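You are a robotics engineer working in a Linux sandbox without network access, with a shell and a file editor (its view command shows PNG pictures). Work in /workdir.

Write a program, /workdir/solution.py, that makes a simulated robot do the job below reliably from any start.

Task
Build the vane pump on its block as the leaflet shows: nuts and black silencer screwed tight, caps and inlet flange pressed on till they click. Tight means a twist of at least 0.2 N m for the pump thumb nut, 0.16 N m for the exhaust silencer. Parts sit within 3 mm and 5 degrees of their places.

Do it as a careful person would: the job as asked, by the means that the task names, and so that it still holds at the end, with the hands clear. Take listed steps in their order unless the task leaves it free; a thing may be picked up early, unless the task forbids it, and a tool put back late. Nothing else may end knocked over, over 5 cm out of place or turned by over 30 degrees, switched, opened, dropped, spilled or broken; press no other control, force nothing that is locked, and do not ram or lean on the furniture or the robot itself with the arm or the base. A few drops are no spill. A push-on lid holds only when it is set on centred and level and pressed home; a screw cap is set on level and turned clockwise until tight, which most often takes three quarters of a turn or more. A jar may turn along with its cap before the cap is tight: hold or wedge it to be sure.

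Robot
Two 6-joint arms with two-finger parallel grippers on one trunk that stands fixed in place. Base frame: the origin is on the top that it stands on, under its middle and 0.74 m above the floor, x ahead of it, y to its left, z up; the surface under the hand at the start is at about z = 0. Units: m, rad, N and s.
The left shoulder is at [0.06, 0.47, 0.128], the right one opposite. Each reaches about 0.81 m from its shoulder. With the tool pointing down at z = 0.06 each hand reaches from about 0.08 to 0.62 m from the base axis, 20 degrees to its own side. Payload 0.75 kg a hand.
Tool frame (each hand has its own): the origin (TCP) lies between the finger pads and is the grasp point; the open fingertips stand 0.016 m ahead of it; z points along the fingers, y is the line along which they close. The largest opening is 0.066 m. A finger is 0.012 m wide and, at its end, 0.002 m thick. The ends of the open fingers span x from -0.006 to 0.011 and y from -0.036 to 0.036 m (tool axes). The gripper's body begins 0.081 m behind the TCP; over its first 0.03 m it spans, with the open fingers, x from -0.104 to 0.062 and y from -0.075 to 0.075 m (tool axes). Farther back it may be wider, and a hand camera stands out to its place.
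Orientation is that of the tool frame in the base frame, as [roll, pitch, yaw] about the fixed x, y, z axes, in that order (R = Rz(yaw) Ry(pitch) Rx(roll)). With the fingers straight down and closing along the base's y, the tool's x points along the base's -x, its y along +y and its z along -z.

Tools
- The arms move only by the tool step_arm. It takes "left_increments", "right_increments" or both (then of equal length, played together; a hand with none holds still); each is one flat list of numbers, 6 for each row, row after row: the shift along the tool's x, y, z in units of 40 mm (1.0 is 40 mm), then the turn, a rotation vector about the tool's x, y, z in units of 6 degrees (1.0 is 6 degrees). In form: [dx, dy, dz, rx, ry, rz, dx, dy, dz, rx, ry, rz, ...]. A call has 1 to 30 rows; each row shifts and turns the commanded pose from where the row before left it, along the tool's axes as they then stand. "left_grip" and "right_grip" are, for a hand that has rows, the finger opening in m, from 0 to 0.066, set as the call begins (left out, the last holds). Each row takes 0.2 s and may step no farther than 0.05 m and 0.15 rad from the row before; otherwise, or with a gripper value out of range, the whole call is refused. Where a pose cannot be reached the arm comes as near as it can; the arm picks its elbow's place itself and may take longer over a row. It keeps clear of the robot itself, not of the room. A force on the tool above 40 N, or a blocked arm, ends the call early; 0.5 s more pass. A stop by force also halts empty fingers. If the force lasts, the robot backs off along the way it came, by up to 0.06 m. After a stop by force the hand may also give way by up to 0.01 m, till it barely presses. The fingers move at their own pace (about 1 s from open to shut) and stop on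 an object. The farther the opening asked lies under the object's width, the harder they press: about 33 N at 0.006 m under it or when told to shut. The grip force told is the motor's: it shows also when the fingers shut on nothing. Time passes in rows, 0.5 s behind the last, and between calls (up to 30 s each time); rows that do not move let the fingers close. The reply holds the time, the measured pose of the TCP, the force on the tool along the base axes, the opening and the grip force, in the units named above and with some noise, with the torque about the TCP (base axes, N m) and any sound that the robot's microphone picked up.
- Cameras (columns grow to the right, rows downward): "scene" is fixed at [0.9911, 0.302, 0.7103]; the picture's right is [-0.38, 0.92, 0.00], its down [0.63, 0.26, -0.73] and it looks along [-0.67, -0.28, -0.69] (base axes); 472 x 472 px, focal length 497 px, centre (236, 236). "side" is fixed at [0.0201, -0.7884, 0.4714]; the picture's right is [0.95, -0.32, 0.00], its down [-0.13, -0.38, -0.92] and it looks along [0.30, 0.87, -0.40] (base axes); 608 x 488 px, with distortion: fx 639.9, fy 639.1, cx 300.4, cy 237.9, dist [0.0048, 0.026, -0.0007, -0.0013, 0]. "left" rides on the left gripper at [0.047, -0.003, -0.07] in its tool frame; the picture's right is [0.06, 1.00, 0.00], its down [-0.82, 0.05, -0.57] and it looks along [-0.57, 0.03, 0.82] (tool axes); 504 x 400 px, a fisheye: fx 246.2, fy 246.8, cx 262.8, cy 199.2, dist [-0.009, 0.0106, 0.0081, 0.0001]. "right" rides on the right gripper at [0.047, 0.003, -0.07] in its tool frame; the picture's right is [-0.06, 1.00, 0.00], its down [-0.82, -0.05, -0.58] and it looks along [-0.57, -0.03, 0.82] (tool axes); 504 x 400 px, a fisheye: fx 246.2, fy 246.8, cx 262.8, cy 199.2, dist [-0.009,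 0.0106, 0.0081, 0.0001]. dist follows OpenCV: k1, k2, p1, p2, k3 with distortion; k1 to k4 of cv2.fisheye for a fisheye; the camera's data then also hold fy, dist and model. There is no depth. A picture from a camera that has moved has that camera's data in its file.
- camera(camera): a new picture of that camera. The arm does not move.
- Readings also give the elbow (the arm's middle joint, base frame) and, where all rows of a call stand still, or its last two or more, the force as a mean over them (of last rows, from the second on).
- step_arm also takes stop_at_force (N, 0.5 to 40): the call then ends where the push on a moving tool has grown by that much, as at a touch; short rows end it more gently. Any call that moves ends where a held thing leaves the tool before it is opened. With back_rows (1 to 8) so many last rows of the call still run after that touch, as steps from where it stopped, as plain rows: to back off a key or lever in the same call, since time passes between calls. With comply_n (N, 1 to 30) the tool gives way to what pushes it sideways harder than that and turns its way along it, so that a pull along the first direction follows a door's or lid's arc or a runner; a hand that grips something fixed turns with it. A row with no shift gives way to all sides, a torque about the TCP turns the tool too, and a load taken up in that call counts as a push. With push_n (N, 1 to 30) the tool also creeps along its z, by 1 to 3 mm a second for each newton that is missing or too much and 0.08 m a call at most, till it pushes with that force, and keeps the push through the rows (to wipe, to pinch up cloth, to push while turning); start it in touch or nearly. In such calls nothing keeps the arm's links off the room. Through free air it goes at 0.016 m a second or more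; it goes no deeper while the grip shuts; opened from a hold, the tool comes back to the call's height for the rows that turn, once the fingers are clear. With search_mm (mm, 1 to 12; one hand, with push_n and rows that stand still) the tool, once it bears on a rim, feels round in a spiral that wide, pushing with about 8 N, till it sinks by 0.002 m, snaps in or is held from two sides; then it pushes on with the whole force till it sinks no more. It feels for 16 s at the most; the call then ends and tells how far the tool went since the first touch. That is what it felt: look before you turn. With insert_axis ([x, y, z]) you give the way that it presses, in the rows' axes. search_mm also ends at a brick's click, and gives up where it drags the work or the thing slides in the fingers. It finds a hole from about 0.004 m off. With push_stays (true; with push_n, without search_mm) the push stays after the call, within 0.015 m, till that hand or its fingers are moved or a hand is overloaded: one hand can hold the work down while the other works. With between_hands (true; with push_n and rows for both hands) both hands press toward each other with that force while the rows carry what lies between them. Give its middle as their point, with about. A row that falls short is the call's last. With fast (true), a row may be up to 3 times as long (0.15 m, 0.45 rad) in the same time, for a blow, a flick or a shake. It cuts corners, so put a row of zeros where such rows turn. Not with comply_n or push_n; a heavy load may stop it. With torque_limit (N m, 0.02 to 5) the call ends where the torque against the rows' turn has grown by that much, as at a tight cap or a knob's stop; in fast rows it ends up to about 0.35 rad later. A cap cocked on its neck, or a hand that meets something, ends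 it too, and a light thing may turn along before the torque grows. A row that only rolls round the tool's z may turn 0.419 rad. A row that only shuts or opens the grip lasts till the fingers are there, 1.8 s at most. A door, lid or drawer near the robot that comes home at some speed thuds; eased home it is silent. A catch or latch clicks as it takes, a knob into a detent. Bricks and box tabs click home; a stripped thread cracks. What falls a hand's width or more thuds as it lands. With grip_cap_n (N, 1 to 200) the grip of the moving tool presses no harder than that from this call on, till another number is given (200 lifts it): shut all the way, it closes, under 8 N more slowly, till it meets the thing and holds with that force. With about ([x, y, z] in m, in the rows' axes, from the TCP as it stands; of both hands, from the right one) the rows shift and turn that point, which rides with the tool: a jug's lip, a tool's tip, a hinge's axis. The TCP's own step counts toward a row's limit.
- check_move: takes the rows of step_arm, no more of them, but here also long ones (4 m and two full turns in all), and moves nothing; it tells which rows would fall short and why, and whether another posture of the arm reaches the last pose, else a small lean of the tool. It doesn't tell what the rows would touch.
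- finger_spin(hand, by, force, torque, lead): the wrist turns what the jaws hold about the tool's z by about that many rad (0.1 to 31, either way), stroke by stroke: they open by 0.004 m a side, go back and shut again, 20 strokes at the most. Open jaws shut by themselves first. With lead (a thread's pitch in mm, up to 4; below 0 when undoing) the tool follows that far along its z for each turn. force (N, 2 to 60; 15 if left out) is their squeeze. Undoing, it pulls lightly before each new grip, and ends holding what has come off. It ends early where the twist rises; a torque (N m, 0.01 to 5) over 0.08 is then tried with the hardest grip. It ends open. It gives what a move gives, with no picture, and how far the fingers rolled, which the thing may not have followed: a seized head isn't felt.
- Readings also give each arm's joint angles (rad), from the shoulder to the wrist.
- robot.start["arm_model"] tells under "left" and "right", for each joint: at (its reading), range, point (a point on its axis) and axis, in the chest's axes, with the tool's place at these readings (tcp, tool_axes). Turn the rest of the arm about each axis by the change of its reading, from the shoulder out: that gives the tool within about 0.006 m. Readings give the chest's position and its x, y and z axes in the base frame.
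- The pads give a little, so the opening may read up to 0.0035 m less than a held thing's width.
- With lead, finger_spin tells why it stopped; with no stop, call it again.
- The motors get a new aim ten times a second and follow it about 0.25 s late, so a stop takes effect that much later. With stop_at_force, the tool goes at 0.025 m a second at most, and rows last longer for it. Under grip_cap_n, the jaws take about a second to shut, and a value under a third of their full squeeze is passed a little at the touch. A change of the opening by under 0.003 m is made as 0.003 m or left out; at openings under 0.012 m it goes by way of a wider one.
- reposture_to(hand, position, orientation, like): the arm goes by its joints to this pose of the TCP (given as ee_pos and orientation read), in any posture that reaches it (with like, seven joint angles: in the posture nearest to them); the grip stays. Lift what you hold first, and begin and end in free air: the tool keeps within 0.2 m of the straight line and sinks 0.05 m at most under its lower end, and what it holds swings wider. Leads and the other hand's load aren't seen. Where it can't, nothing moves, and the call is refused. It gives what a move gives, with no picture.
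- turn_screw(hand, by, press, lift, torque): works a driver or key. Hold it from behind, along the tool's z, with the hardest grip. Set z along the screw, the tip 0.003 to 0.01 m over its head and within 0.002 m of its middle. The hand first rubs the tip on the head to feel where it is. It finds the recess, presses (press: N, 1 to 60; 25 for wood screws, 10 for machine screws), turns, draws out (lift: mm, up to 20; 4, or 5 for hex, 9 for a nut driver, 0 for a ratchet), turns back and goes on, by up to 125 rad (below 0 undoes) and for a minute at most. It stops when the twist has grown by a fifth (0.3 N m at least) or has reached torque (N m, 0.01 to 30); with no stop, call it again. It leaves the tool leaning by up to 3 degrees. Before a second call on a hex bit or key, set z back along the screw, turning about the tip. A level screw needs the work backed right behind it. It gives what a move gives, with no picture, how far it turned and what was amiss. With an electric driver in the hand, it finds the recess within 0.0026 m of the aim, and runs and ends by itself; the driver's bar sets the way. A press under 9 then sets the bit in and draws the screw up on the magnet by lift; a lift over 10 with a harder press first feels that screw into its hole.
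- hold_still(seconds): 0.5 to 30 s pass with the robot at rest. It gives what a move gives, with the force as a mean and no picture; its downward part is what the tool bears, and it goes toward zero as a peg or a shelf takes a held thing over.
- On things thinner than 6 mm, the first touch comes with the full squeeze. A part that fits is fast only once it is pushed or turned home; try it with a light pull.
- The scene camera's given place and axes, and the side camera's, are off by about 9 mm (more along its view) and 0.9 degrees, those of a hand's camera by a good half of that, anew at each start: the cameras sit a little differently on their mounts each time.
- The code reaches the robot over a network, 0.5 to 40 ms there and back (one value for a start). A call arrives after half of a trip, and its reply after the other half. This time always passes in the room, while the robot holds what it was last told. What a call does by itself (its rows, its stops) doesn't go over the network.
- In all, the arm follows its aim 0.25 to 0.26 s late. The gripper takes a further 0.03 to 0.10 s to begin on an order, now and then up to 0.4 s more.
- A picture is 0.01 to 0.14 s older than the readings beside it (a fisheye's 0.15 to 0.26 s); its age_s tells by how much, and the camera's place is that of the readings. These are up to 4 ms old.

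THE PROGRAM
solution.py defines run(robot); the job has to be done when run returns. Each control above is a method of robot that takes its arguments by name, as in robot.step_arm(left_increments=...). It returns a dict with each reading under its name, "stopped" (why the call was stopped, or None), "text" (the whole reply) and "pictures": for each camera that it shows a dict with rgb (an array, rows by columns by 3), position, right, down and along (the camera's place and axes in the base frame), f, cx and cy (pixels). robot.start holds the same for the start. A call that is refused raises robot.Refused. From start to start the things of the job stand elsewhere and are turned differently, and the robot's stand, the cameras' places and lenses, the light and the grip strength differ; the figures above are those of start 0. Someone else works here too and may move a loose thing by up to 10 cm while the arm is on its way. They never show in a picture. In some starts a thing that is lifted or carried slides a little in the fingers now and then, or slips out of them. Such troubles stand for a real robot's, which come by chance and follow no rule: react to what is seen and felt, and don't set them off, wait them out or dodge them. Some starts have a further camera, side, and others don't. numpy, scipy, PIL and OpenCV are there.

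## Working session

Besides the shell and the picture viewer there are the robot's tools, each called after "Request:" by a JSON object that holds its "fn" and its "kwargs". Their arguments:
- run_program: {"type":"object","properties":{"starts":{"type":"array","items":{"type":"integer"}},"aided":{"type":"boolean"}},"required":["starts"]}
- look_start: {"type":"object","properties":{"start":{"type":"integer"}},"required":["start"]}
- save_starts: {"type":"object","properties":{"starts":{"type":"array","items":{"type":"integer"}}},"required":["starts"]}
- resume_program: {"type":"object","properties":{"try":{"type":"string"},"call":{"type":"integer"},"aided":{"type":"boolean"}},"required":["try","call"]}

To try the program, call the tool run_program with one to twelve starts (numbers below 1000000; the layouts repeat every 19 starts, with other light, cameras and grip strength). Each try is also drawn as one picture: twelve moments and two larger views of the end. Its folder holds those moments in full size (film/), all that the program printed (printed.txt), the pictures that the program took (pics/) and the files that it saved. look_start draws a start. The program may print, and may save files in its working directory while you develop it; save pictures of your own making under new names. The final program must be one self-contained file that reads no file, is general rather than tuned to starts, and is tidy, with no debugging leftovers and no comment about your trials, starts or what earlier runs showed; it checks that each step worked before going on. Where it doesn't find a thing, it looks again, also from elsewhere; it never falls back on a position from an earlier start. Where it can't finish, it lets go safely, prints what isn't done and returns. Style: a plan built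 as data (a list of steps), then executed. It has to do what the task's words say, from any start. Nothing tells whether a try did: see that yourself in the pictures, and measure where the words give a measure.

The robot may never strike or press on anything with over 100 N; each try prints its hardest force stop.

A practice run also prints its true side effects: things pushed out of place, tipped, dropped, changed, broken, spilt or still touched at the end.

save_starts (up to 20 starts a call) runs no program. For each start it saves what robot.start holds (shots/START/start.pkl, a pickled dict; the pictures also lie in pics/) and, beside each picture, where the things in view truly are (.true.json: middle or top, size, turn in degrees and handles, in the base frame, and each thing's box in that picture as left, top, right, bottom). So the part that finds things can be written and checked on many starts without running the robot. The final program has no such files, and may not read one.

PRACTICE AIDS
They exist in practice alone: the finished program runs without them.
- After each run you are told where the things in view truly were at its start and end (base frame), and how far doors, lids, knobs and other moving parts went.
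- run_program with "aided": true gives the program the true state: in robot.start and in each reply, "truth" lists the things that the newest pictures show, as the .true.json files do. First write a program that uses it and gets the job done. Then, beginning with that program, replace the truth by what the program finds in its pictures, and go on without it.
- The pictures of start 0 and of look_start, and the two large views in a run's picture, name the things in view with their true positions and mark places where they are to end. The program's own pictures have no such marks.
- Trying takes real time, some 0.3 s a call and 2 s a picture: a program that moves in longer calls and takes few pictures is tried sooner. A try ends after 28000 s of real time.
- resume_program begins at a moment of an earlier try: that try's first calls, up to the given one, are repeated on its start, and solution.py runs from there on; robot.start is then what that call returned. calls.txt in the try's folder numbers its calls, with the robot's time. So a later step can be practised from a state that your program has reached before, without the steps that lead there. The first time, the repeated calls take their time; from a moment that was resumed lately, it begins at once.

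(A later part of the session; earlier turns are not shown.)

Request:
{"fn": "run_program", "kwargs": {"starts": [230,235,236,237,238,239], "aided": true}}

```text
start 230: the program ran to its end; ended at 2312 s after 1203 calls; force stops 0; side effects: none; picture: runs/036_start230/film.png
truly, at the start (base frame, m): tall rotor middle [0.199, 0.229, 0.015], turned 97.0 degrees; tall stator middle [0.48, 0.061, 0.015], turned 73.0 degrees; dividing plate middle [0.351, 0.36, 0.005], turned 127.0 degrees; short rotor middle [0.177, -0.001, 0.01], turned 116.0 degrees; short stator middle [0.247, -0.143, 0.01], turned 172.0 degrees; end plate middle [0.192, -0.268, 0.006], turned 17.0 degrees; brown vane middle [0.24, 0.104, 0.019], turned -90.0 degrees; brown vane middle [0.24, 0.068, 0.019], turned -90.0 degrees; black vane middle [0.24, 0.032, 0.014], turned -90.0 degrees; black vane middle [0.24, -0.004, 0.014], turned -90.0 degrees; pump thumb nut middle [0.395, -0.273, 0.009], turned 98.0 degrees; pump thumb nut middle [0.438, -0.366, 0.009], turned -109.0 degrees; shaft cap middle [0.342, -0.162, 0.009], turned 133.0 degrees; inlet flange middle [0.408, 0.254, 0.015], turned -82.0 degrees; ballast cap middle [0.53, 0.326, 0.009], turned -80.0 degrees; exhaust silencer middle [0.458, -0.103, 0.016], turned 122.0 degrees
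truly, at the end (base frame, m): tall rotor middle [0.39, 0.056, 0.049], turned -89.0 degrees; tall stator middle [0.391, 0.05, 0.049], turned -90.0 degrees; dividing plate middle [0.39, 0.05, 0.069], turned -90.0 degrees; short rotor middle [0.39, 0.056, 0.084], turned 89.0 degrees; short stator middle [0.39, 0.051, 0.084], turned -90.0 degrees; end plate middle [0.39, 0.05, 0.1], turned -90.0 degrees; brown vane middle [0.376, 0.056, 0.049], turned 90.0 degrees; brown vane middle [0.405, 0.056, 0.049], turned -90.0 degrees; black vane middle [0.404, 0.056, 0.084], turned -90.0 degrees; black vane middle [0.375, 0.057, 0.084], turned 90.0 degrees; pump thumb nut middle [0.39, 0.008, 0.115], turned 5.0 degrees; pump thumb nut middle [0.39, 0.092, 0.115], turned 82.0 degrees; shaft cap middle [0.39, 0.056, 0.117], turned 148.0 degrees; inlet flange middle [0.318, 0.101, 0.047], turned -97.0 degrees; ballast cap middle [0.318, 0.05, 0.041], turned -66.0 degrees; exhaust silencer middle [0.318, -0.001, 0.052], turned 97.0 degrees
stack the tall stator: the tall stator isn't between the fingers
The pump is built.

start 235: the program ran to its end; ended at 2189 s after 1130 calls; force stops 0; side effects: none; picture: runs/036_start235/film.png
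truly, at the start (base frame, m): tall rotor middle [0.252, -0.106, 0.015], turned 23.0 degrees; tall stator middle [0.214, 0.329, 0.015], turned -10.0 degrees; dividing plate middle [0.263, 0.209, 0.005], turned -105.0 degrees; short rotor middle [0.352, -0.311, 0.01], turned 164.0 degrees; short stator middle [0.174, -0.233, 0.01], turned 2.0 degrees; end plate middle [0.495, -0.182, 0.006], turned -79.0 degrees; brown vane middle [0.24, 0.104, 0.019], turned -90.0 degrees; brown vane middle [0.24, 0.068, 0.019], turned -90.0 degrees; black vane middle [0.24, 0.032, 0.014], turned -90.0 degrees; black vane middle [0.24, -0.004, 0.014], turned -90.0 degrees; pump thumb nut middle [0.309, -0.064, 0.009], turned -109.0 degrees; pump thumb nut middle [0.337, -0.125, 0.009], turned -97.0 degrees; shaft cap middle [0.419, 0.191, 0.009], turned 170.0 degrees; inlet flange middle [0.432, 0.285, 0.015], turned -106.0 degrees; ballast cap middle [0.107, 0.08, 0.009], turned 138.0 degrees; exhaust silencer middle [0.46, 0.36, 0.016], turned -25.0 degrees
truly, at the end (base frame, m): tall rotor middle [0.39, 0.055, 0.049], turned 90.0 degrees; tall stator middle [0.391, 0.05, 0.049], turned -90.0 degrees; dividing plate middle [0.39, 0.05, 0.069], turned -90.0 degrees; short rotor middle [0.39, 0.056, 0.084], turned 91.0 degrees; short stator middle [0.39, 0.049, 0.084], turned -90.0 degrees; end plate middle [0.39, 0.05, 0.1], turned -90.0 degrees; brown vane middle [0.376, 0.056, 0.049], turned 91.0 degrees; brown vane middle [0.404, 0.055, 0.049], turned -91.0 degrees; black vane middle [0.405, 0.057, 0.084], turned -87.0 degrees; black vane middle [0.376, 0.056, 0.084], turned 93.0 degrees; pump thumb nut middle [0.39, 0.008, 0.115], turned 36.0 degrees; pump thumb nut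 middle [0.39, 0.092, 0.115], turned 54.0 degrees; shaft cap middle [0.39, 0.056, 0.117], turned 140.0 degrees; inlet flange middle [0.318, 0.101, 0.047], turned -121.0 degrees; ballast cap middle [0.318, 0.05, 0.041], turned -133.0 degrees; exhaust silencer middle [0.318, -0.001, 0.052], turned 109.0 degrees
The pump is built.

start 236: the program ran to its end; ended at 2355 s after 1225 calls; force stops 1, the hardest at 40 N; side effects: none; picture: runs/036_start236/film.png
truly, at the start (base frame, m): tall rotor middle [0.159, 0.133, 0.015], turned 172.0 degrees; tall stator middle [0.18, 0.353, 0.015], turned 22.0 degrees; dividing plate middle [0.408, 0.345, 0.005], turned 58.0 degrees; short rotor middle [0.241, -0.283, 0.01], turned -71.0 degrees; short stator middle [0.302, -0.136, 0.01], turned -68.0 degrees; end plate middle [0.428, -0.225, 0.006], turned 107.0 degrees; brown vane middle [0.24, 0.104, 0.019], turned -90.0 degrees; brown vane middle [0.24, 0.068, 0.019], turned -90.0 degrees; black vane middle [0.24, 0.032, 0.014], turned -90.0 degrees; black vane middle [0.24, -0.004, 0.014], turned -90.0 degrees; pump thumb nut middle [0.508, -0.004, 0.009], turned -135.0 degrees; pump thumb nut middle [0.504, -0.149, 0.009], turned 134.0 degrees; shaft cap middle [0.425, -0.115, 0.009], turned 68.0 degrees; inlet flange middle [0.382, 0.241, 0.015], turned -49.0 degrees; ballast cap middle [0.281, 0.249, 0.009], turned -171.0 degrees; exhaust silencer middle [0.502, 0.217, 0.016], turned 49.0 degrees
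truly, at the end (base frame, m): tall rotor middle [0.39, 0.056, 0.049], turned -88.0 degrees; tall stator middle [0.39, 0.049, 0.049], turned -90.0 degrees; dividing plate middle [0.391, 0.05, 0.069], turned -90.0 degrees; short rotor middle [0.39, 0.056, 0.084], turned -94.0 degrees; short stator middle [0.39, 0.05, 0.084], turned -90.0 degrees; end plate middle [0.39, 0.051, 0.1], turned -90.0 degrees; brown vane middle [0.376, 0.056, 0.049], turned 91.0 degrees; brown vane middle [0.406, 0.057, 0.049], turned -91.0 degrees; black vane middle [0.405, 0.055, 0.084], turned -91.0 degrees; black vane middle [0.376, 0.057, 0.084], turned 87.0 degrees; pump thumb nut middle [0.39, 0.008, 0.115], turned -171.0 degrees; pump thumb nut middle [0.39, 0.092, 0.115], turned -59.0 degrees; shaft cap middle [0.39, 0.056, 0.117], turned 80.0 degrees; inlet flange middle [0.318, 0.101, 0.047], turned -50.0 degrees; ballast cap middle [0.318, 0.05, 0.041], turned -126.0 degrees; exhaust silencer middle [0.318, -0.001, 0.052], turned -5.0 degrees
The pump is built.

start 237: the program ran to its end; ended at 3073 s after 1451 calls; force stops 0; side effects: none; picture: runs/036_start237/film.png
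truly, at the start (base frame, m): tall rotor middle [0.389, 0.095, 0.015], turned -93.0 degrees; tall stator middle [0.241, 0.212, 0.015], turned 32.0 degrees; dividing plate middle [0.417, 0.247, 0.005], turned 95.0 degrees; short rotor middle [0.223, -0.197, 0.01], turned 82.0 degrees; short stator middle [0.3, -0.416, 0.01], turned -158.0 degrees; end plate middle [0.273, -0.304, 0.006], turned 29.0 degrees; brown vane middle [0.24, 0.004, 0.019], turned -90.0 degrees; brown vane middle [0.24, -0.032, 0.019], turned -90.0 degrees; black vane middle [0.24, -0.068, 0.014], turned -90.0 degrees; black vane middle [0.24, -0.104, 0.014], turned -90.0 degrees; pump thumb nut middle [0.422, -0.183, 0.009], turned 62.0 degrees; pump thumb nut middle [0.556, -0.37, 0.009], turned 178.0 degrees; shaft cap middle [0.166, -0.066, 0.009], turned 111.0 degrees; inlet flange middle [0.465, 0.09, 0.015], turned -138.0 degrees; ballast cap middle [0.083, -0.013, 0.009], turned -153.0 degrees; exhaust silencer middle [0.503, -0.033, 0.016], turned -155.0 degrees
truly, at the end (base frame, m): tall rotor middle [0.39, -0.044, 0.049], turned -90.0 degrees; tall stator middle [0.389, -0.05, 0.049], turned -90.0 degrees; dividing plate middle [0.39, -0.051, 0.069], turned -90.0 degrees; short rotor middle [0.39, -0.045, 0.084], turned 95.0 degrees; short stator middle [0.39, -0.051, 0.084], turned -90.0 degrees; end plate middle [0.391, -0.05, 0.1], turned -90.0 degrees; brown vane middle [0.375, -0.044, 0.049], turned 90.0 degrees; brown vane middle [0.405, -0.044, 0.049], turned -92.0 degrees; black vane middle [0.404, -0.043, 0.084], turned -89.0 degrees; black vane middle [0.375, -0.046, 0.084], turned 99.0 degrees; pump thumb nut middle [0.39, -0.092, 0.115], turned -93.0 degrees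; pump thumb nut middle [0.39, -0.008, 0.115], turned -28.0 degrees; shaft cap middle [0.39, -0.044, 0.117], turned 127.0 degrees; inlet flange middle [0.318, 0.001, 0.047], turned 158.0 degrees; ballast cap middle [0.318, -0.05, 0.041], turned -92.0 degrees; exhaust silencer middle [0.318, -0.101, 0.052], turned 139.0 degrees
press the inlet flange: the inlet flange isn't between the fingers
press the inlet flange: the inlet flange isn't between the fingers
press the inlet flange: the inlet flange isn't between the fingers
The pump is built.

start 238: the program ran to its end; ended at 2094 s after 1153 calls; force stops 0; side effects: none; picture: runs/036_start238/film.png
truly, at the start (base frame, m): tall rotor middle [0.518, 0.284, 0.015], turned 57.0 degrees; tall stator middle [0.156, 0.145, 0.015], turned 119.0 degrees; dividing plate middle [0.31, 0.18, 0.005], turned -36.0 degrees; short rotor middle [0.102, -0.282, 0.01], turned -114.0 degrees; short stator middle [0.227, -0.384, 0.01], turned 93.0 degrees; end plate middle [0.42, -0.317, 0.006], turned -118.0 degrees; brown vane middle [0.19, -0.046, 0.019], turned -90.0 degrees; brown vane middle [0.19, -0.082, 0.019], turned -90.0 degrees; black vane middle [0.19, -0.118, 0.014], turned -90.0 degrees; black vane middle [0.19, -0.154, 0.014], turned -90.0 degrees; pump thumb nut middle [0.339, -0.481, 0.009], turned 49.0 degrees; pump thumb nut middle [0.436, -0.193, 0.009], turned -150.0 degrees; shaft cap middle [0.447, -0.028, 0.009], turned 155.0 degrees; inlet flange middle [0.26, 0.077, 0.015], turned 90.0 degrees; ballast cap middle [0.441, -0.093, 0.009], turned 150.0 degrees; exhaust silencer middle [0.266, 0.046, 0.016], turned 100.0 degrees
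truly, at the end (base frame, m): tall rotor middle [0.34, -0.095, 0.049], turned 90.0 degrees; tall stator middle [0.34, -0.101, 0.049], turned -90.0 degrees; dividing plate middle [0.34, -0.101, 0.069], turned -90.0 degrees; short rotor middle [0.34, -0.094, 0.084], turned -91.0 degrees; short stator middle [0.34, -0.101, 0.084], turned -90.0 degrees; end plate middle [0.34, -0.1, 0.1], turned -90.0 degrees; brown vane middle [0.325, -0.094, 0.049], turned 89.0 degrees; brown vane middle [0.355, -0.095, 0.049], turned -90.0 degrees; black vane middle [0.354, -0.095, 0.084], turned -91.0 degrees; black vane middle [0.325, -0.094, 0.084], turned 91.0 degrees; pump thumb nut middle [0.34, -0.058, 0.115], turned -132.0 degrees; pump thumb nut middle [0.34, -0.142, 0.115], turned -10.0 degrees; shaft cap middle [0.34, -0.094, 0.117], turned -161.0 degrees; inlet flange middle [0.268, -0.049, 0.047], turned 104.0 degrees; ballast cap middle [0.268, -0.1, 0.041], turned -37.0 degrees; exhaust silencer middle [0.268, -0.151, 0.052], turned -167.0 degrees
The pump is built.

start 239: the program ran to its end; ended at 2907 s after 1650 calls; force stops 1, the hardest at 40 N; side effects: none; picture: runs/036_start239/film.png
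truly, at the start (base frame, m): tall rotor middle [0.077, -0.203, 0.015], turned 140.0 degrees; tall stator middle [0.169, 0.248, 0.015], turned 2.0 degrees; dividing plate middle [0.45, 0.233, 0.005], turned -90.0 degrees; short rotor middle [0.519, -0.137, 0.01], turned -47.0 degrees; short stator middle [0.211, -0.382, 0.01], turned 100.0 degrees; end plate middle [0.434, -0.253, 0.006], turned 180.0 degrees; brown vane middle [0.24, 0.004, 0.019], turned -90.0 degrees; brown vane middle [0.24, -0.032, 0.019], turned -90.0 degrees; black vane middle [0.24, -0.068, 0.014], turned -90.0 degrees; black vane middle [0.24, -0.104, 0.014], turned -90.0 degrees; pump thumb nut middle [0.304, -0.308, 0.009], turned 135.0 degrees; pump thumb nut middle [0.481, -0.013, 0.009], turned 138.0 degrees; shaft cap middle [0.406, -0.489, 0.009], turned 116.0 degrees; inlet flange middle [0.337, 0.254, 0.015], turned 114.0 degrees; ballast cap middle [0.326, 0.103, 0.009], turned -141.0 degrees; exhaust silencer middle [0.165, 0.03, 0.016], turned -124.0 degrees
truly, at the end (base frame, m): tall rotor middle [0.39, -0.044, 0.049], turned 91.0 degrees; tall stator middle [0.39, -0.051, 0.049], turned -90.0 degrees; dividing plate middle [0.39, -0.051, 0.069], turned -90.0 degrees; short rotor middle [0.39, -0.044, 0.084], turned -92.0 degrees; short stator middle [0.39, -0.05, 0.084], turned -91.0 degrees; end plate middle [0.434, -0.253, 0.006], turned 180.0 degrees; brown vane middle [0.375, -0.044, 0.049], turned 91.0 degrees; brown vane middle [0.405, -0.044, 0.049], turned -90.0 degrees; black vane middle [0.404, -0.045, 0.084], turned -90.0 degrees; black vane middle [0.235, 0.059, 0.01], turned 0.0 degrees; pump thumb nut middle [0.304, -0.308, 0.009], turned 135.0 degrees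; pump thumb nut middle [0.481, -0.013, 0.009], turned 138.0 degrees; shaft cap middle [0.406, -0.489, 0.009], turned 116.0 degrees; inlet flange middle [0.337, 0.254, 0.015], turned 114.0 degrees; ballast cap middle [0.326, 0.103, 0.009], turned -141.0 degrees; exhaust silencer middle [0.165, 0.03, 0.016], turned -124.0 degrees
stack the short stator: the fingers met something beside the short stator
stack the black vane: the black vane couldn't be brought
stack the black vane: the black vane couldn't be brought
stack the black vane: the black vane couldn't be brought
stack the black vane: the black vane couldn't be brought
stack the black vane: the black vane couldn't be brought
stack the black vane: the black vane couldn't be brought
Stopped: stack the black vane failed 6 times
Not done: stack the black vane; stack the end plate; screw the pump thumb nut; screw the pump thumb nut; screw the exhaust silencer; press the shaft cap; press the ballast cap; press the inlet flange
```

```bash
cd /workdir; f=runs/036_start239/trace.txt; grep -n "=====" $f | cut -c1-80; awk '/===== 6 /,0' $f | grep -v -E "CHECKPOINT|lower|REPLY \S+ None" | cut -c1-190 | head -130
```

```text
5:[71] ===== 0 stack the tall rotor 189.3
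43:[132] ===== 1 stack the tall stator 341.8
77:[174] ===== 2 stack the brown vane 414.4
116:[223] ===== 3 stack the brown vane 507.2
145:[262] ===== 4 stack the dividing plate 584.0
174:[301] ===== 5 stack the short rotor 648.2
202:[338] ===== 6 stack the short stator 709.6
263:[410] ===== 7 stack the black vane 809.6
331:[489] ===== 8 stack the black vane 927.9
[338] ===== 6 stack the short stator 709.6
[338] route short stator ['right 0/0 (0.1,0.2) [ 0.4  -0.05]']
[340] route short stator ['right 0/0 (0.1,0.2) [ 0.4  -0.05]']
[342] route short stator ['right 15/15 (0.2,0.4) [ 0.4  -0.05]']
[347] refit short stator 0.83 1.0 [-0.8  -0.5   2.8   0.44 -0.09 -0.12] 83
[349] refit short stator 0.82 1.0 [-0.37 -0.15 -0.17  0.27 -0.09  0.04] 84
[353] settle 3 [-1.83 -1.24 12.4 ]
[353] TROUBLE the fingers met something beside the short stator
[354] route short stator ['right 16/15 (0.2,0.4) [ 0.4  -0.05]']
[356] route short stator ['right 16/15 (0.6,0.4) [ 0.4  -0.05]']
[358] route short stator ['right 31/30 (0.4,0.9) [ 0.4  -0.05]']
[362] refit short stator 0.86 1.0 [ 0.65  0.07  0.3   0.34 -0.06 -0.19] 85
[364] refit short stator 0.82 1.0 [ 0.24 -0.24 -0.55  0.26 -0.07 -0.19] 86
[368] settle 3 [-1.12 -0.05  4.74]
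[371] held 55.4 55.3 0.68 1.0 [-0.5   1.12  0.35 -0.09 -0.22  0.28] 87
[375] held 55.4 61.7 0.76 1.0 [ 0.02 -0.07  0.33  0.24 -0.53 -0.  ] 88
[375] block 0.84 34 [ 0.28 -0.18 -0.06 -0.06  0.04 -0.02] 89
[378] settle 2 [-0.59 -0.16 -9.33]
[379] held 55.4 62.6 0.77 1.0 [ 0.04 -0.    0.09 -0.   -0.12 -0.02] 90
[379] block 0.86 36 [ 0.27 -0.1  -0.12 -0.06  0.06 -0.06] 91
[381] settle 2 [-2.6  -0.75 -7.25]
[385] held 55.4 61.3 0.76 1.0 [-0.03 -0.01 -0.1   0.01 -0.65 -0.01] 92
[385] block 0.83 36 [ 0.24 -0.19  0.1  -0.02  0.06  0.02] 93
[385] INSERTED [-0.59  1.35 38.21 -0.6   0.77 -2.  ]
[387] held 55.4 61.0 0.75 1.0 [ 0.03  0.01  0.02  0.01 -0.29  0.01] 94
[387] block 0.85 35 [ 0.2   0.01  0.27 -0.    0.1  -0.04] 95
[389] settle 2 [-0.99  2.69 -0.25]
[393] held 55.4 61.5 0.76 1.0 [ 0.02 -0.01 -0.   -0.   -0.14 -0.08] 96
[393] block 0.85 40 [ 0.24 -0.13  0.11 -0.   -0.02  0.01] 97
[393] INSERTED [ 0.25  1.1  37.9   0.15  0.22 -1.33]
[395] held 55.4 61.1 0.75 1.0 [ 0.01 -0.    0.    0.03 -0.04 -0.01] 98
[395] block 0.83 33 [ 0.16  0.04  0.16 -0.01  0.1  -0.03] 99
[397] settle 2 [-0.84  0.58 -1.52]
[405] held 55.4 49.1 0.78 0.77 [-0.02  0.01 -0.07  0.03  0.02 -0.11] 100
[405] block 0.76 67 [ 0.56  0.28  0.25 -0.08  0.08  0.04] 101
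[405] INSERTED [-0.01 -0.07 -0.05  0.35 -0.15 -0.69]
[410] block 0.82 115 [ 0.25  0.35  0.48 -0.06  0.15  0.08] 102
[410] inspect short stator 0.83 0.81 55 [-0.04  0.04  0.09  0.36 -0.01 -0.66] [45.7 45.4 44.3 24.1  7.9  6.1  4.3  3.1  2.7  2.9] True 103
[410] rotor 0.96 [28.88  6.   74.93  0.01  0.   -0.22]
[410] ===== 7 stack the black vane 809.6
[410] route black vane ['right 0/0 (0.3,1.0) [ 0.41 -0.04]']
[415] refit black vane 0.62 0.77 [ 0.23 -0.18  0.2   0.    0.02  0.04] 104
[417] refit black vane 0.58 0.81 [ 0.32  0.73  0.6   0.    0.03 -0.33] 105
[421] settle 3 [-1.49 -0.92 -0.44]
[424] held 2.9 7.2 0.55 0.71 [-0.96 -1.    1.15 -0.16  0.1  -0.25] 106
[426] held 2.9 9.3 0.78 0.67 [ 0.05 -0.02  0.11  0.1   0.05 -0.12] 107
[426] block 0.71 111 [ 0.86  1.    3.85  0.08 -0.46 -0.1 ] 108
[429] settle 2 [ 2.42  4.51 -0.34]
[430] held 2.9 7.4 0.74 0.56 [-0.   -0.04  0.09  0.07  0.01 -0.05] 109
[430] block 0.75 106 [-0.33 -0.15  0.75 -0.24 -0.22 -0.15] 110
[432] settle 2 [1.78 4.1  1.96]
[438] held 2.9 7.2 0.8 0.51 [-0.01  0.02  0.06 -0.08  0.    0.07] 111
[438] block 0.72 100 [-0.51 -0.32  0.48 -0.24 -0.12 -0.21] 112
[438] INSERTED [ 2.76  4.05  6.72  1.16 -0.96  0.  ]
[441] held 2.9 9.2 0.76 0.67 [-0.07 -0.    0.04  0.    0.04  0.01] 113
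[441] block 0.72 111 [-0.01  0.64  1.44 -0.15 -0.35 -0.05] 114
[444] settle 2 [-0.82  0.77 -1.35]
[445] held 2.9 5.7 0.63 0.51 [-0.06 -0.02  0.05  0.    0.01 -0.01] 115
[445] block 0.72 115 [ 0.95  1.05  1.95  0.02 -0.29 -0.1 ] 116
[447] settle 2 [0.32 2.58 2.06]
[453] held 2.9 6.1 0.77 0.44 [ 0.01  0.    0.07 -0.    0.   -0.01] 117
[453] block 0.73 102 [-0.07  0.03  0.49 -0.13 -0.2  -0.19] 118
[453] INSERTED [ 1.52  3.94  6.4   1.   -0.66  0.17]
[456] held 2.9 8.1 0.68 0.67 [-0.07  0.    0.06  0.02  0.    0.  ] 119
[456] block 0.73 111 [ 0.58 -0.15  0.65 -0.28 -0.32 -0.15] 120
[458] settle 1 [-0.32  0.84 -0.1 ]
[459] held 2.9 6.4 0.71 0.51 [-0.01 -0.    0.06 -0.02 -0.01 -0.  ] 121
[459] block 0.73 104 [ 0.42 -0.04  0.42 -0.18 -0.17 -0.15] 122
[461] settle 2 [-1.1   0.75 -0.52]
[466] held 2.9 6.2 0.77 0.44 [-0.04 -0.01  0.03 -0.   -0.   -0.01] 123
[466] block 0.74 103 [ 0.12  0.09  0.41 -0.21 -0.21 -0.04] 124
[466] INSERTED [ 1.56  2.2   6.13  1.02 -0.55  0.14]
[469] held 2.9 8.8 0.68 0.71 [ 0.55  0.05  0.48 -0.01  0.04  0.04] 125
[469] block 0.72 123 [ 0.    0.27  3.38 -0.1  -0.26 -0.08] 126
[472] settle 2 [-1.16  1.8   0.73]
[473] held 2.9 5.5 0.61 0.51 [ 0.08 -0.02  0.18  0.02  0.03 -0.02] 127
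[473] block 0.75 114 [-0.09 -0.1   0.58 -0.17 -0.08 -0.11] 128
[475] settle 2 [-0.69  0.26 -1.25]
[482] held 2.9 1.0 0.98 0.05 [ 0.04  0.11  0.03 -0.02  0.   -0.08] 129
[482] block 0.76 100 [ 0.26 -0.07  0.32 -0.23 -0.23 -0.14] 130
[482] INSERTED [ 0.25 -0.88 -3.81  0.71 -0.43  0.07]
[487] block 0.69 112 [-0.26 -0.5  -0.13 -0.16 -0.09  0.01] 131
[487] inspect black vane 0.94 0.38 3 [ 0.06 -0.14  0.16  0.    0.   -0.07] [2.6] True 132
[489] block 0.75 134 [ 0.04 -0.47 -0.11 -0.11  0.21 -0.07] 133
[489] inspect black vane 0.69 1.0 6 [-0.27 -0.16  0.22  0.01 -0.01  0.38] [3.8] True 134
[489] rotor 0.97 [29.08  6.01 74.82  0.01  0.01 -1.77]
[489] ===== 8 stack the black vane 927.9
[489] route black vane ['right 0/0 (0.3,0.7) [ 0.38 -0.04]']
[491] route black vane ['right 15/15 (0.6,3.1) [ 0.38 -0.04]']
[493] route black vane ['right 15/15 (0.9,3.1) [ 0.38 -0.04]']
[495] route black vane ('LIFT', 'right', 0, (0.3), 0.013000000000000001, 0.026000000000000002)
[496] route black vane ('LIFT', 'right', 0, (0.3), 0.004, 0.017)
[499] refit black vane 0.66 0.64 [ 0.98 -0.71 -0.1   0.01  0.01  0.13] 135
[502] refit black vane 0.68 0.64 [-2.38  1.25  0.82 -0.01 -0.02  0.12] 136
[508] REPLY step_arm stopped in row 6 (right hand): the force on the tool passed its limit at 40 N (the readings are from after the stop); the commanded pose is now the measured one {'stoppe
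[508] STOP stopped in row 6 (right hand): the force on the tool passed its limit at 40 N (the reading [-7.3 -7.8 -4.7] [0.87 0.76 0.69 0.03 1.74 1.69]
[511] settle 3 [-5.63 -7.45 -4.61]
[514] held 2.9 8.4 0.65 0.69 [-2.39 -7.24  3.58 -1.75 -0.01 -0.65] 137
[519] held 2.9 7.3 0.61 0.65 [ 0.08  0.09  0.13 -0.12 -0.07 -0.13] 138
[525] route black vane ('LIFT', 'right', 0, (0.0), 0.004, 0.017)
[528] refit black vane 0.93 1.0 [-1.55  0.59 -0.08 -0.04 -0.01 -0.45] 139
[530] refit black vane 0.93 1.0 [ 0.49  0.13  0.61 -0.14  0.04 -0.38] 140
[534] settle 3 [-0.95 -6.29 -8.4 ]
[537] held 2.9 9.6 0.68 0.77 [-0.12  0.88  0.15  0.05 -0.01  0.02] 141
[542] held 2.9 9.5 0.68 0.77 [ 0.02 -0.06 -0.02  0.05 -0.01 -0.08] 142
[548] route black vane ('LIFT', 'right', 4, (0.0), 0.004, 0.017)
[551] refit black vane 0.95 1.0 [-0.64 -0.   -0.02  0.    0.02  0.07] 143
[553] refit black vane 0.95 1.0 [-0.26  0.27  0.13 -0.06 -0.01 -0.29] 144
[555] settle 1 [ 0.    0.25 -1.89]
[558] held 2.9 8.4 0.6 0.76 [-1.09  0.22 -0.35  0.41  0.07 -0.3 ] 145
[563] held 2.9 8.4 0.6 0.77 [-0.02 -0.13  0.   -0.08  0.07 -0.01] 146
[569] route black vane ('LIFT', 'right', 0, (0.0), 0.004, 0.017)
[572] refit black vane 0.92 1.0 [-0.73  0.13 -0.01 -0.   -0.   -0.14] 147
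[574] refit black vane 0.93 1.0 [ 0.17 -0.1   0.31 -0.11 -0.   -0.4 ] 148
[576] settle 1 [ 0.75 -0.38 -0.59]
[579] held 2.9 9.5 0.68 0.77 [-0.67 -0.69  0.21  0.03  1.43  0.01] 149
[584] held 2.9 8.4 0.6 0.76 [-0.05  0.05  0.01  0.03  0.03 -0.07] 150
[590] route black vane ('LIFT', 'left', 4, (0.0), 0.004, 0.017)
[596] refit black vane 0.85 1.0 [-2.99 -0.78  0.28 -0.02 -0.03 -0.02] 151
[598] refit black vane 0.92 1.0 [ 0.11  0.72 -0.02  0.01 -0.05  0.17] 152
[602] settle 3 [ 1.21 -1.03  1.54]
[605] held 2.9 11.1 0.79 0.79 [ 0.08  1.1  -0.57 -0.11  0.03  0.24] 153
[609] held 2.9 9.7 0.7 0.79 [-0.06  0.02 -0.03  0.01  0.06 -0.01] 154
[615] route black vane ('LIFT', 'left', 0, (0.0), 0.004, 0.017)
[618] refit black vane 0.91 1.0 [ 0.19 -0.58 -0.22 -0.02 -0.02  0.26] 155
[620] refit black vane 0.93 1.0 [-0.53  0.28  0.23  0.08 -0.05  0.2 ] 156
[624] settle 3 [-0.26 -0.12  0.76]
[627] held 2.9 9.4 0.74 0.73 [ 0.25 -0.45 -0.42  0.21  0.02  0.32] 157
[631] held 2.9 11.3 0.83 0.77 [-0.01  0.13 -0.06  0.09  0.02 -0.15] 158
[637] route black vane ('LIFT', 'left', 0, (0.0), 0.004, 0.017)
```

```bash
cd /workdir; f=runs/036_start237/trace.txt; awk '/===== 5 /,/===== 10 /' $f | grep -v -E "CHECKPOINT|settle|refit|REPLY \S+ None" | cut -c1-170
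```

```text
[267] ===== 5 stack the short rotor 565.9
[267] route short rotor ['right 0/0 (0.0,0.3) [ 0.38 -0.04]']
[280] held 36.0 38.3 0.67 1.0 [ 0.19 -0.95 -0.39  0.08  0.07  0.01] 62
[283] held 36.0 37.9 0.67 1.0 [-0.   -0.01  0.01 -0.02  0.04  0.08] 63
[283] block 0.77 131 [ 0.14 -0.06 -0.76 -0.12  0.11 -0.08] 64
[287] held 36.0 40.8 0.72 1.0 [ 0.05  0.02 -0.04  0.06  0.12  0.08] 65
[287] block 0.76 114 [ 0.04  0.56 -0.86  0.03  0.08 -0.09] 66
[290] lower 121 [-0.12 -0.44 -2.53] [20.1 26.3  3.4]
[291] lower 118 [-0.01 -0.15 -2.23] [18.6 24.9  5. ]
[292] lower 115 [ 0.01 -0.41 -1.45] [19.2 24.6  4.7]
[293] lower 112 [-0.   -0.35 -2.43] [16.6 22.9  3.9]
[294] lower 109 [-0.1  -0.45  0.47] [ 7.7 11.2 -2.1]
[295] lower 101 [ 0.01 -0.35  1.27] [17.1 22.6  2.6]
[296] lower 93 [ 0.23 -0.36  1.17] [16.3 21.5  2.6]
[297] lower 85 [ 0.36 -0.23  2.95] [13.9 20.1  2.6]
[298] lower 77 [-0.28 -0.58 -0.55] [ 8.6 13.3  2.7]
[299] lower 69 [ 0.18 -0.2   4.44] [ 9.1 11.3 16.9]
[300] lower 68 [ 0.23 -0.1   5.54] [ 8.1 11.  17.5]
[301] held 36.0 23.1 0.77 0.53 [ 0.79  0.   -0.84 -0.02  2.19 -0.1 ] 67
[301] block 0.69 113 [-0.22  0.25 -0.11 -0.07 -0.03 -0.09] 68
[301] INSERTED [-0.14 -0.75  0.66 -1.74  1.06  0.1 ]
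[306] block 0.7 135 [-0.29  0.01 -0.27 -0.06  0.13 -0.03] 69
[306] inspect short rotor 0.87 0.68 32 [ 0.29  0.12  0.29  0.11 -0.07 -0.1 ] [27.7 27.9 24.7  4.2  3.8  3.3  2.6  1.4  1.4  1.8] False 70
[306] ===== 6 stack the short stator 635.1
[306] route short stator ['right 0/0 (0.0,0.2) [ 0.38 -0.05]']
[320] held 55.4 61.1 0.75 1.0 [-0.02  1.06 -0.23  0.05  0.39  0.29] 73
[323] held 55.4 63.7 0.79 1.0 [-0.12  0.17  0.43 -0.09 -0.21 -0.13] 74
[323] block 0.8 52 [ 0.17 -0.15  0.01 -0.02  0.07 -0.09] 75
[327] held 55.4 62.4 0.77 1.0 [-0.   -0.01  0.03 -0.06 -0.02 -0.08] 76
[327] block 0.78 59 [ 0.04 -0.45 -0.3  -0.1   0.07 -0.12] 77
[328] lower 121 [ 0.49 -0.62 -1.14] [17.7 24.3  3.2]
[329] lower 118 [ 0.2  -1.1  -0.64] [19.2 25.2  3. ]
[330] lower 115 [ 0.35 -0.78  0.44] [18.5 23.2  2.8]
[331] lower 112 [ 0.66 -0.43  0.53] [17.2 22.7  2.2]
[332] lower 109 [ 0.31 -0.36  2.81] [16.8 22.3  1.9]
[333] lower 101 [-0.81 -0.08  1.11] [4.8 8.5 3.6]
[334] lower 93 [-0.9  -0.03 -0.86] [ -9.8 -12.1  -3.7]
[335] lower 85 [-0.79  0.15 -0.66] [4.1 7.5 4.3]
[336] lower 77 [-0.52  0.18 -2.49] [4.8 9.1 3.8]
[337] lower 69 [-0.19 -0.1   4.55] [ 8.7 14.3 15.9]
[338] held 55.7 52.0 0.81 0.79 [-0.01  0.09 -0.05  0.28 -0.17 -0.05] 78
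[338] block 0.71 81 [-0.02 -0.04 -0.19  0.02 -0.05 -0.04] 79
[338] INSERTED [-0.22 -0.52 -0.51  0.36 -0.42 -0.12]
[343] block 0.72 96 [-0.1   0.3   0.14 -0.09  0.   -0.03] 80
[343] inspect short stator 0.82 0.84 55 [-0.28 -0.6  -0.55  0.37 -0.03 -0.37] [45.2 44.7 43.3 41.9  6.8  4.3  3.8  4.1  2.5  2.4] True 81
[343] rotor 0.83 [29.47  5.61 75.43  0.04 -0.   -0.37]
[343] ===== 7 stack the black vane 693.4
[343] route black vane ['right 0/0 (0.3,0.8) [ 0.4  -0.04]']
[355] held 2.9 10.5 0.72 1.0 [-1.13 -0.42  1.73 -0.1   0.03 -0.08] 84
[357] held 2.9 12.3 0.84 1.0 [-0.01  0.01 -0.    0.    0.02  0.03] 85
[357] block 0.71 120 [ 0.06  0.29  0.21 -0.05 -0.15  0.04] 86
[361] held 2.9 7.8 0.78 0.68 [ 0.06 -0.02  0.07  0.04 -0.    0.  ] 87
[361] block 0.69 113 [ 0.03  0.29 -0.   -0.04 -0.14  0.13] 88
[362] lower 96 [-0.04  0.51 -0.99] [1.8 3.1 5.5]
[363] lower 93 [ 0.07  0.81 -1.09] [2.8 3.5 6.3]
[364] lower 90 [0.07 0.77 0.9 ] [13.  16.3 17.8]
[365] lower 87 [1.06 1.23 3.47] [11.6 14.9 19.4]
[366] lower 84 [ 1.28  0.11 -0.69] [3.1 2.8 6. ]
[367] lower 81 [ 1.19  0.1  -0.39] [9.1 9.9 7.6]
[368] held 2.9 2.8 0.92 0.21 [-0.1   0.02 -0.05  0.01 -0.01 -0.08] 89
[368] block 0.69 97 [ 0.08  0.3  -0.6  -0.04 -0.22  0.08] 90
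[368] INSERTED [ 1.19  0.12 -4.76  0.06 -0.13  0.17]
[373] block 0.73 122 [ 0.4   0.66 -0.1   0.02 -0.16  0.09] 91
[373] inspect black vane 0.68 0.59 3 [ 0.6   0.76  1.11 -0.03  0.01  0.36] [2.3] True 92
[373] rotor 0.92 [28.67  5.95 75.29  0.03 -0.05 -0.23]
[373] ===== 8 stack the black vane 740.3
[373] route black vane ['right 0/0 (0.3,0.8) [ 0.37 -0.04]']
[385] held 2.9 8.1 0.56 1.0 [-0.13 -0.75  1.54  0.15  0.01  0.09] 95
[389] held 2.9 9.1 0.61 1.0 [-0.03 -0.21  0.74  0.21  6.93 -0.16] 96
[389] block 0.64 153 [ 0.47 -0.28  0.34 -0.14 -0.09 -0.05] 97
[392] held 2.9 5.3 0.76 0.47 [-0.04 -0.18 -0.02 -0.14 -0.    0.03] 98
[392] block 0.56 126 [ 0.25 -0.52  0.22 -0.18 -0.2   0.08] 99
[393] lower 96 [-1.11 -0.52  1.4 ] [17.3 23.3  4.1]
[394] lower 93 [-0.43 -0.5   1.1 ] [10.6 15.5  6.3]
[395] lower 90 [-0.39 -0.33  3.79] [-1.2 -0.1  9.1]
[396] lower 87 [ 0.05 -0.42  0.5 ] [3.1 5.3 7.1]
[397] lower 84 [-0.11 -0.46  0.5 ] [-1.6 -0.8  4.2]
[398] lower 81 [ 0.15 -0.57  0.42] [14.7 19.9  8.8]
[399] held 2.9 1.0 1.0 0.06 [-0.01  0.33 -0.01  0.01 -0.    0.05] 100
[399] block 0.52 98 [-0.   -0.22 -0.07 -0.13 -0.28  0.04] 101
[399] INSERTED [-0.35  1.21 -4.26  0.22 -0.13 -0.19]
[404] block 0.59 169 [-0.22 -0.56  0.33 -0.09 -0.22 -0.01] 102
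[404] inspect black vane 0.71 0.47 3 [-0.67  0.85  1.39 -0.03 -0.02 -0.31] [2.] True 103
[408] block 0.75 128 [-0.26 -0.38 -0.28 -0.17 -0.17  0.03] 104
[408] inspect black vane 0.63 1.0 5 [-0.59 -1.45  0.28  0.05 -0.02 -0.01] [3.2] True 105
[408] rotor 0.9 [29.1   5.65 75.79  0.04 -0.04  4.5 ]
[408] ===== 9 stack the end plate 811.3
[408] route end plate ['right 0/0 (0.1,0.8) [ 0.38 -0.05]']
[420] held 55.4 56.0 0.86 1.0 [ 0.16 -0.47 -0.1   0.13  0.14  0.15] 108
[423] held 55.4 56.8 0.87 1.0 [-0.11 -0.03  6.34  0.08  1.83  0.09] 109
[423] block 0.78 80 [ 0.59  0.27 -0.16 -0.07 -0.08 -0.03] 110
[427] held 55.4 56.2 0.86 1.0 [-0.02  0.01 -0.05  0.04  0.11  0.01] 111
[427] block 0.79 83 [ 0.73  0.71 -0.21  0.02 -0.12  0.01] 112
[430] lower 120 [-0.67  0.09 -1.99] [13.6 19.1  4.9]
[431] lower 117 [ 0.52 -0.56  0.6 ] [15.3 21.1  3.6]
[432] lower 114 [ 0.6  -0.66 -0.81] [17.8 23.1  4.5]
[433] lower 111 [-0.39 -0.04  0.31] [ 3.5  5.9 -4.7]
[434] lower 108 [-0.85  0.18 -0.98] [4.3 5.9 0.1]
[435] lower 100 [ 0.13 -0.57  0.21] [ -8.8 -10.   -4.7]
[436] lower 92 [ 0.19 -0.68  1.82] [ 4.7  6.6 16. ]
[437] lower 89 [ 0.24 -0.59  5.4 ] [10.9 15.2 11.8]
[438] held 55.4 45.3 0.87 0.8 [ 0.07 -0.04  0.05 -0.07 -0.18 -0.04] 113
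[438] block 0.76 95 [ 0.39  0.06 -0.01 -0.11 -0.14 -0.  ] 114
[438] INSERTED [ 0.55  0.1   0.15 -0.26 -0.02  0.01]
[443] block 0.77 109 [ 0.22  0.26 -0.06 -0.07 -0.04  0.02] 115
[443] inspect end plate 0.9 0.86 51 [ 0.49  0.24  0.23 -0.03 -0.04 -0.15] [45.6 45.4 44.1 42.5  6.1  3.7] True 116
[443] ===== 10 screw the pump thumb nut 871.7
```

```bash
cd /workdir; f=runs/036_start239; grep -E "settle|=====|route" $f/trace.txt | head -75 | cut -c1-110 | paste - - | column -t -s$'\t' | cut -c1-200; awk '$1<530' $f/replies.txt | grep -v -E "^[0-9]+ camera" | grep -E "short|near|reach" | grep -v "every row is in reach" | cut -c1-420 | head -30
```

```text
339 check_move {} right hand would fall short: row 19, 20, 21 (row 19: the arm would meet the robot's body; short by 0.014 m and 0.0 rad; another posture of the arm reaches the last pose)
341 check_move {} right hand would fall short: row 17, 18, 19 (row 17: the arm would meet the robot's body; short by 0.006 m and 0.0 rad; another posture of the arm reaches the last pose)
350 step_arm {} right hand out of reach, approached as far as the arm can: row 4 (row 4: the arm would meet the robot's body; short by 0.005 m and 0.0 rad)
351 step_arm {} right hand out of reach, approached as far as the arm can: row 1 (row 1: the arm would meet the robot's body; short by 0.006 m and 0.017 rad)
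352 step_arm {} right hand out of reach, approached as far as the arm can: row 1 (row 1: the arm would meet the robot's body; short by 0.01 m and 0.017 rad)
353 step_arm {} right hand out of reach, approached as far as the arm can: row 1 (row 1: the arm would meet the robot's body; short by 0.011 m and 0.017 rad)
355 check_move {} right hand would fall short: row 20, 21, 22, 23, 24 (row 20: the arm would meet the robot's body; short by 0.015 m and 0.0 rad; no clear posture reaches the last pose from here; it does with the tool turned by [-0.035, 0.244, -0.07] rad about the base axes)
357 check_move {} right hand would fall short: row 8, 9 (row 8: the arm would meet the robot's body; short by 0.01 m and 0.0 rad; another posture of the arm reaches the last pose)
491 check_move {} right hand would fall short: row 1, 2, 3, 4 (row 1: the arm is stretched; short by 0.005 m and 0.07 rad; another posture of the arm reaches the last pose)
493 check_move {} right hand would fall short: row 1 (row 1: the arm is stretched; short by 0.004 m and 0.035 rad; another posture of the arm reaches the last pose)
494 check_move {} right hand would fall short: row 1 (row 1: the arm is stretched; short by 0.004 m and 0.052 rad; another posture of the arm reaches the last pose)
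495 check_move {} right hand would fall short: row 1 (row 1: the arm is stretched; short by 0.004 m and 0.052 rad; another posture of the arm reaches the last pose)
496 check_move {} right hand would fall short: row 1 (row 1: the arm is stretched; short by 0.005 m and 0.035 rad; another posture of the arm reaches the last pose)
498 step_arm {'right_grip': 0.017} right hand out of reach, approached as far as the arm can: row 1 (row 1: the arm is stretched; short by 0.009 m and 0.017 rad)
500 step_arm {} right hand out of reach, approached as far as the arm can: row 1 (row 1: the arm is stretched; short by 0.026 m and 0.087 rad)
503 step_arm {} right hand out of reach, approached as far as the arm can: row 2 (row 2: the arm is stretched; short by 0.012 m and 0.035 rad)
505 step_arm {} right hand out of reach, approached as far as the arm can: row 1 (row 1: the arm is stretched; short by 0.017 m and 0.052 rad)
507 step_arm {} right hand out of reach, approached as far as the arm can: row 1 (row 1: the arm is stretched; short by 0.027 m and 0.07 rad)bash: column: command not found
```

```bash
cd /workdir; f=runs/036_start239; grep -c "out of reach" runs/03[3-6]*/replies.txt; grep -h "out of reach" runs/03[3-5]*/replies.txt runs/036_start23[0-8]/replies.txt | cut -c1-250 | head -20; grep -E "^(350|351|488|489|490|498|499) " $f/calls.txt | cut -c1-300; ls $f/pics | tail -3; grep -E "settle" $f/trace.txt | head -64 | cut -c1-50 | paste - - - -
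```

```text
runs/033_start1/replies.txt:0
runs/033_start2/replies.txt:0
runs/033_start3/replies.txt:0
runs/033_start5/replies.txt:0
runs/034_start209/replies.txt:0
runs/034_start210/replies.txt:0
runs/034_start211/replies.txt:0
runs/034_start212/replies.txt:0
runs/034_start213/replies.txt:0
runs/034_start215/replies.txt:0
runs/035_start209/replies.txt:0
runs/035_start214/replies.txt:0
runs/036_start230/replies.txt:0
runs/036_start235/replies.txt:0
runs/036_start236/replies.txt:0
runs/036_start237/replies.txt:0
runs/036_start238/replies.txt:0
runs/036_start239/replies.txt:9
350 724.7 s step_arm
351 725.4 s step_arm
488 927.9 s step_arm
489 927.9 s camera
490 928.8 s check_move
498 955.8 s step_arm
499 955.8 s camera
994_left.png
996_left.json
996_left.png
[99] settle 2 [-0.14  0.37  0.04]	[108] settle 2 [-0.17  1.19 -0.33]	[111] settle 2 [-0.58  0.7   0.45]	[142] settle 1 [-0.02  0.23 -1.48]
[151] settle 2 [-0.08  1.34 -4.13]	[153] settle 1 [ 0.28  0.05 -0.14]	[185] settle 3 [ 0.32 -0.12  0.95]	[193] settle 2 [2.11 1.61 0.5 ]
[196] settle 2 [0.41 0.55 0.12]	[205] settle 2 [ 1.86 -0.01 -0.34]	[208] settle 2 [1.45 0.01 0.12]	[233] settle 3 [ 0.45 -1.44 -1.18]
[242] settle 1 [-0.16  0.85  0.61]	[243] settle 0 [-0.23  0.4   0.69]	[275] settle 3 [ 1.82 -0.29  1.72]	[283] settle 2 [-0.82  0.59 -1.81]
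[284] settle 0 [-0.35 -0.44  0.13]	[313] settle 3 [ 0.15 -0.61  1.24]	[321] settle 1 [ 0.6  -0.2  -1.09]	[322] settle 0 [-0.14 -0.05 -0.64]
[353] settle 3 [-1.83 -1.24 12.4 ]	[368] settle 3 [-1.12 -0.05  4.74]	[378] settle 2 [-0.59 -0.16 -9.33]	[381] settle 2 [-2.6  -0.75 -7.25]
[389] settle 2 [-0.99  2.69 -0.25]	[397] settle 2 [-0.84  0.58 -1.52]	[421] settle 3 [-1.49 -0.92 -0.44]	[429] settle 2 [ 2.42  4.51 -0.34]
[432] settle 2 [1.78 4.1  1.96]	[444] settle 2 [-0.82  0.77 -1.35]	[447] settle 2 [0.32 2.58 2.06]	[458] settle 1 [-0.32  0.84 -0.1 ]
[461] settle 2 [-1.1   0.75 -0.52]	[472] settle 2 [-1.16  1.8   0.73]	[475] settle 2 [-0.69  0.26 -1.25]	[511] settle 3 [-5.63 -7.45 -4.61]
[534] settle 3 [-0.95 -6.29 -8.4 ]	[555] settle 1 [ 0.    0.25 -1.89]	[576] settle 1 [ 0.75 -0.38 -0.59]	[602] settle 3 [ 1.21 -1.03  1.54]
[624] settle 3 [-0.26 -0.12  0.76]	[644] settle 1 [-0.33 -0.22  0.4 ]	[665] settle 2 [ 0.1  -0.46 -0.18]	[687] settle 3 [0.96 0.13 0.46]
[710] settle 3 [ 0.41 -1.72  0.24]	[730] settle 1 [-0.21 -0.01  0.1 ]	[751] settle 2 [-0.51  0.21 -0.27]	[773] settle 3 [-0.08  0.23  0.36]
[795] settle 3 [1.24 0.59 0.4 ]	[815] settle 1 [ 0.17  0.08 -0.29]	[836] settle 2 [ 0.32 -0.27  0.66]	[856] settle 1 [-0.07  0.27 -1.2 ]
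[878] settle 3 [ 0.5   0.71 -1.71]	[901] settle 3 [ 0.56 -0.06  0.37]	[921] settle 1 [ 0.31 -0.16 -1.73]	[941] settle 1 [-0.33 -0.41 -1.27]
[963] settle 3 [ 0.21 -0.69 -0.24]	[984] settle 2 [ 0.51 -0.26  0.37]	[1004] settle 1 [-0.36 -0.24 -0.56]	[1026] settle 3 [ 0.08 -1.59  0.03]
[1048] settle 3 [ 0.45 -2.48  0.97]	[1070] settle 3 [-0.36  0.08 -1.42]	[1093] settle 3 [ 0.05 -0.62 -0.58]	[1115] settle 3 [ 0.24 -0.88  1.26]
```

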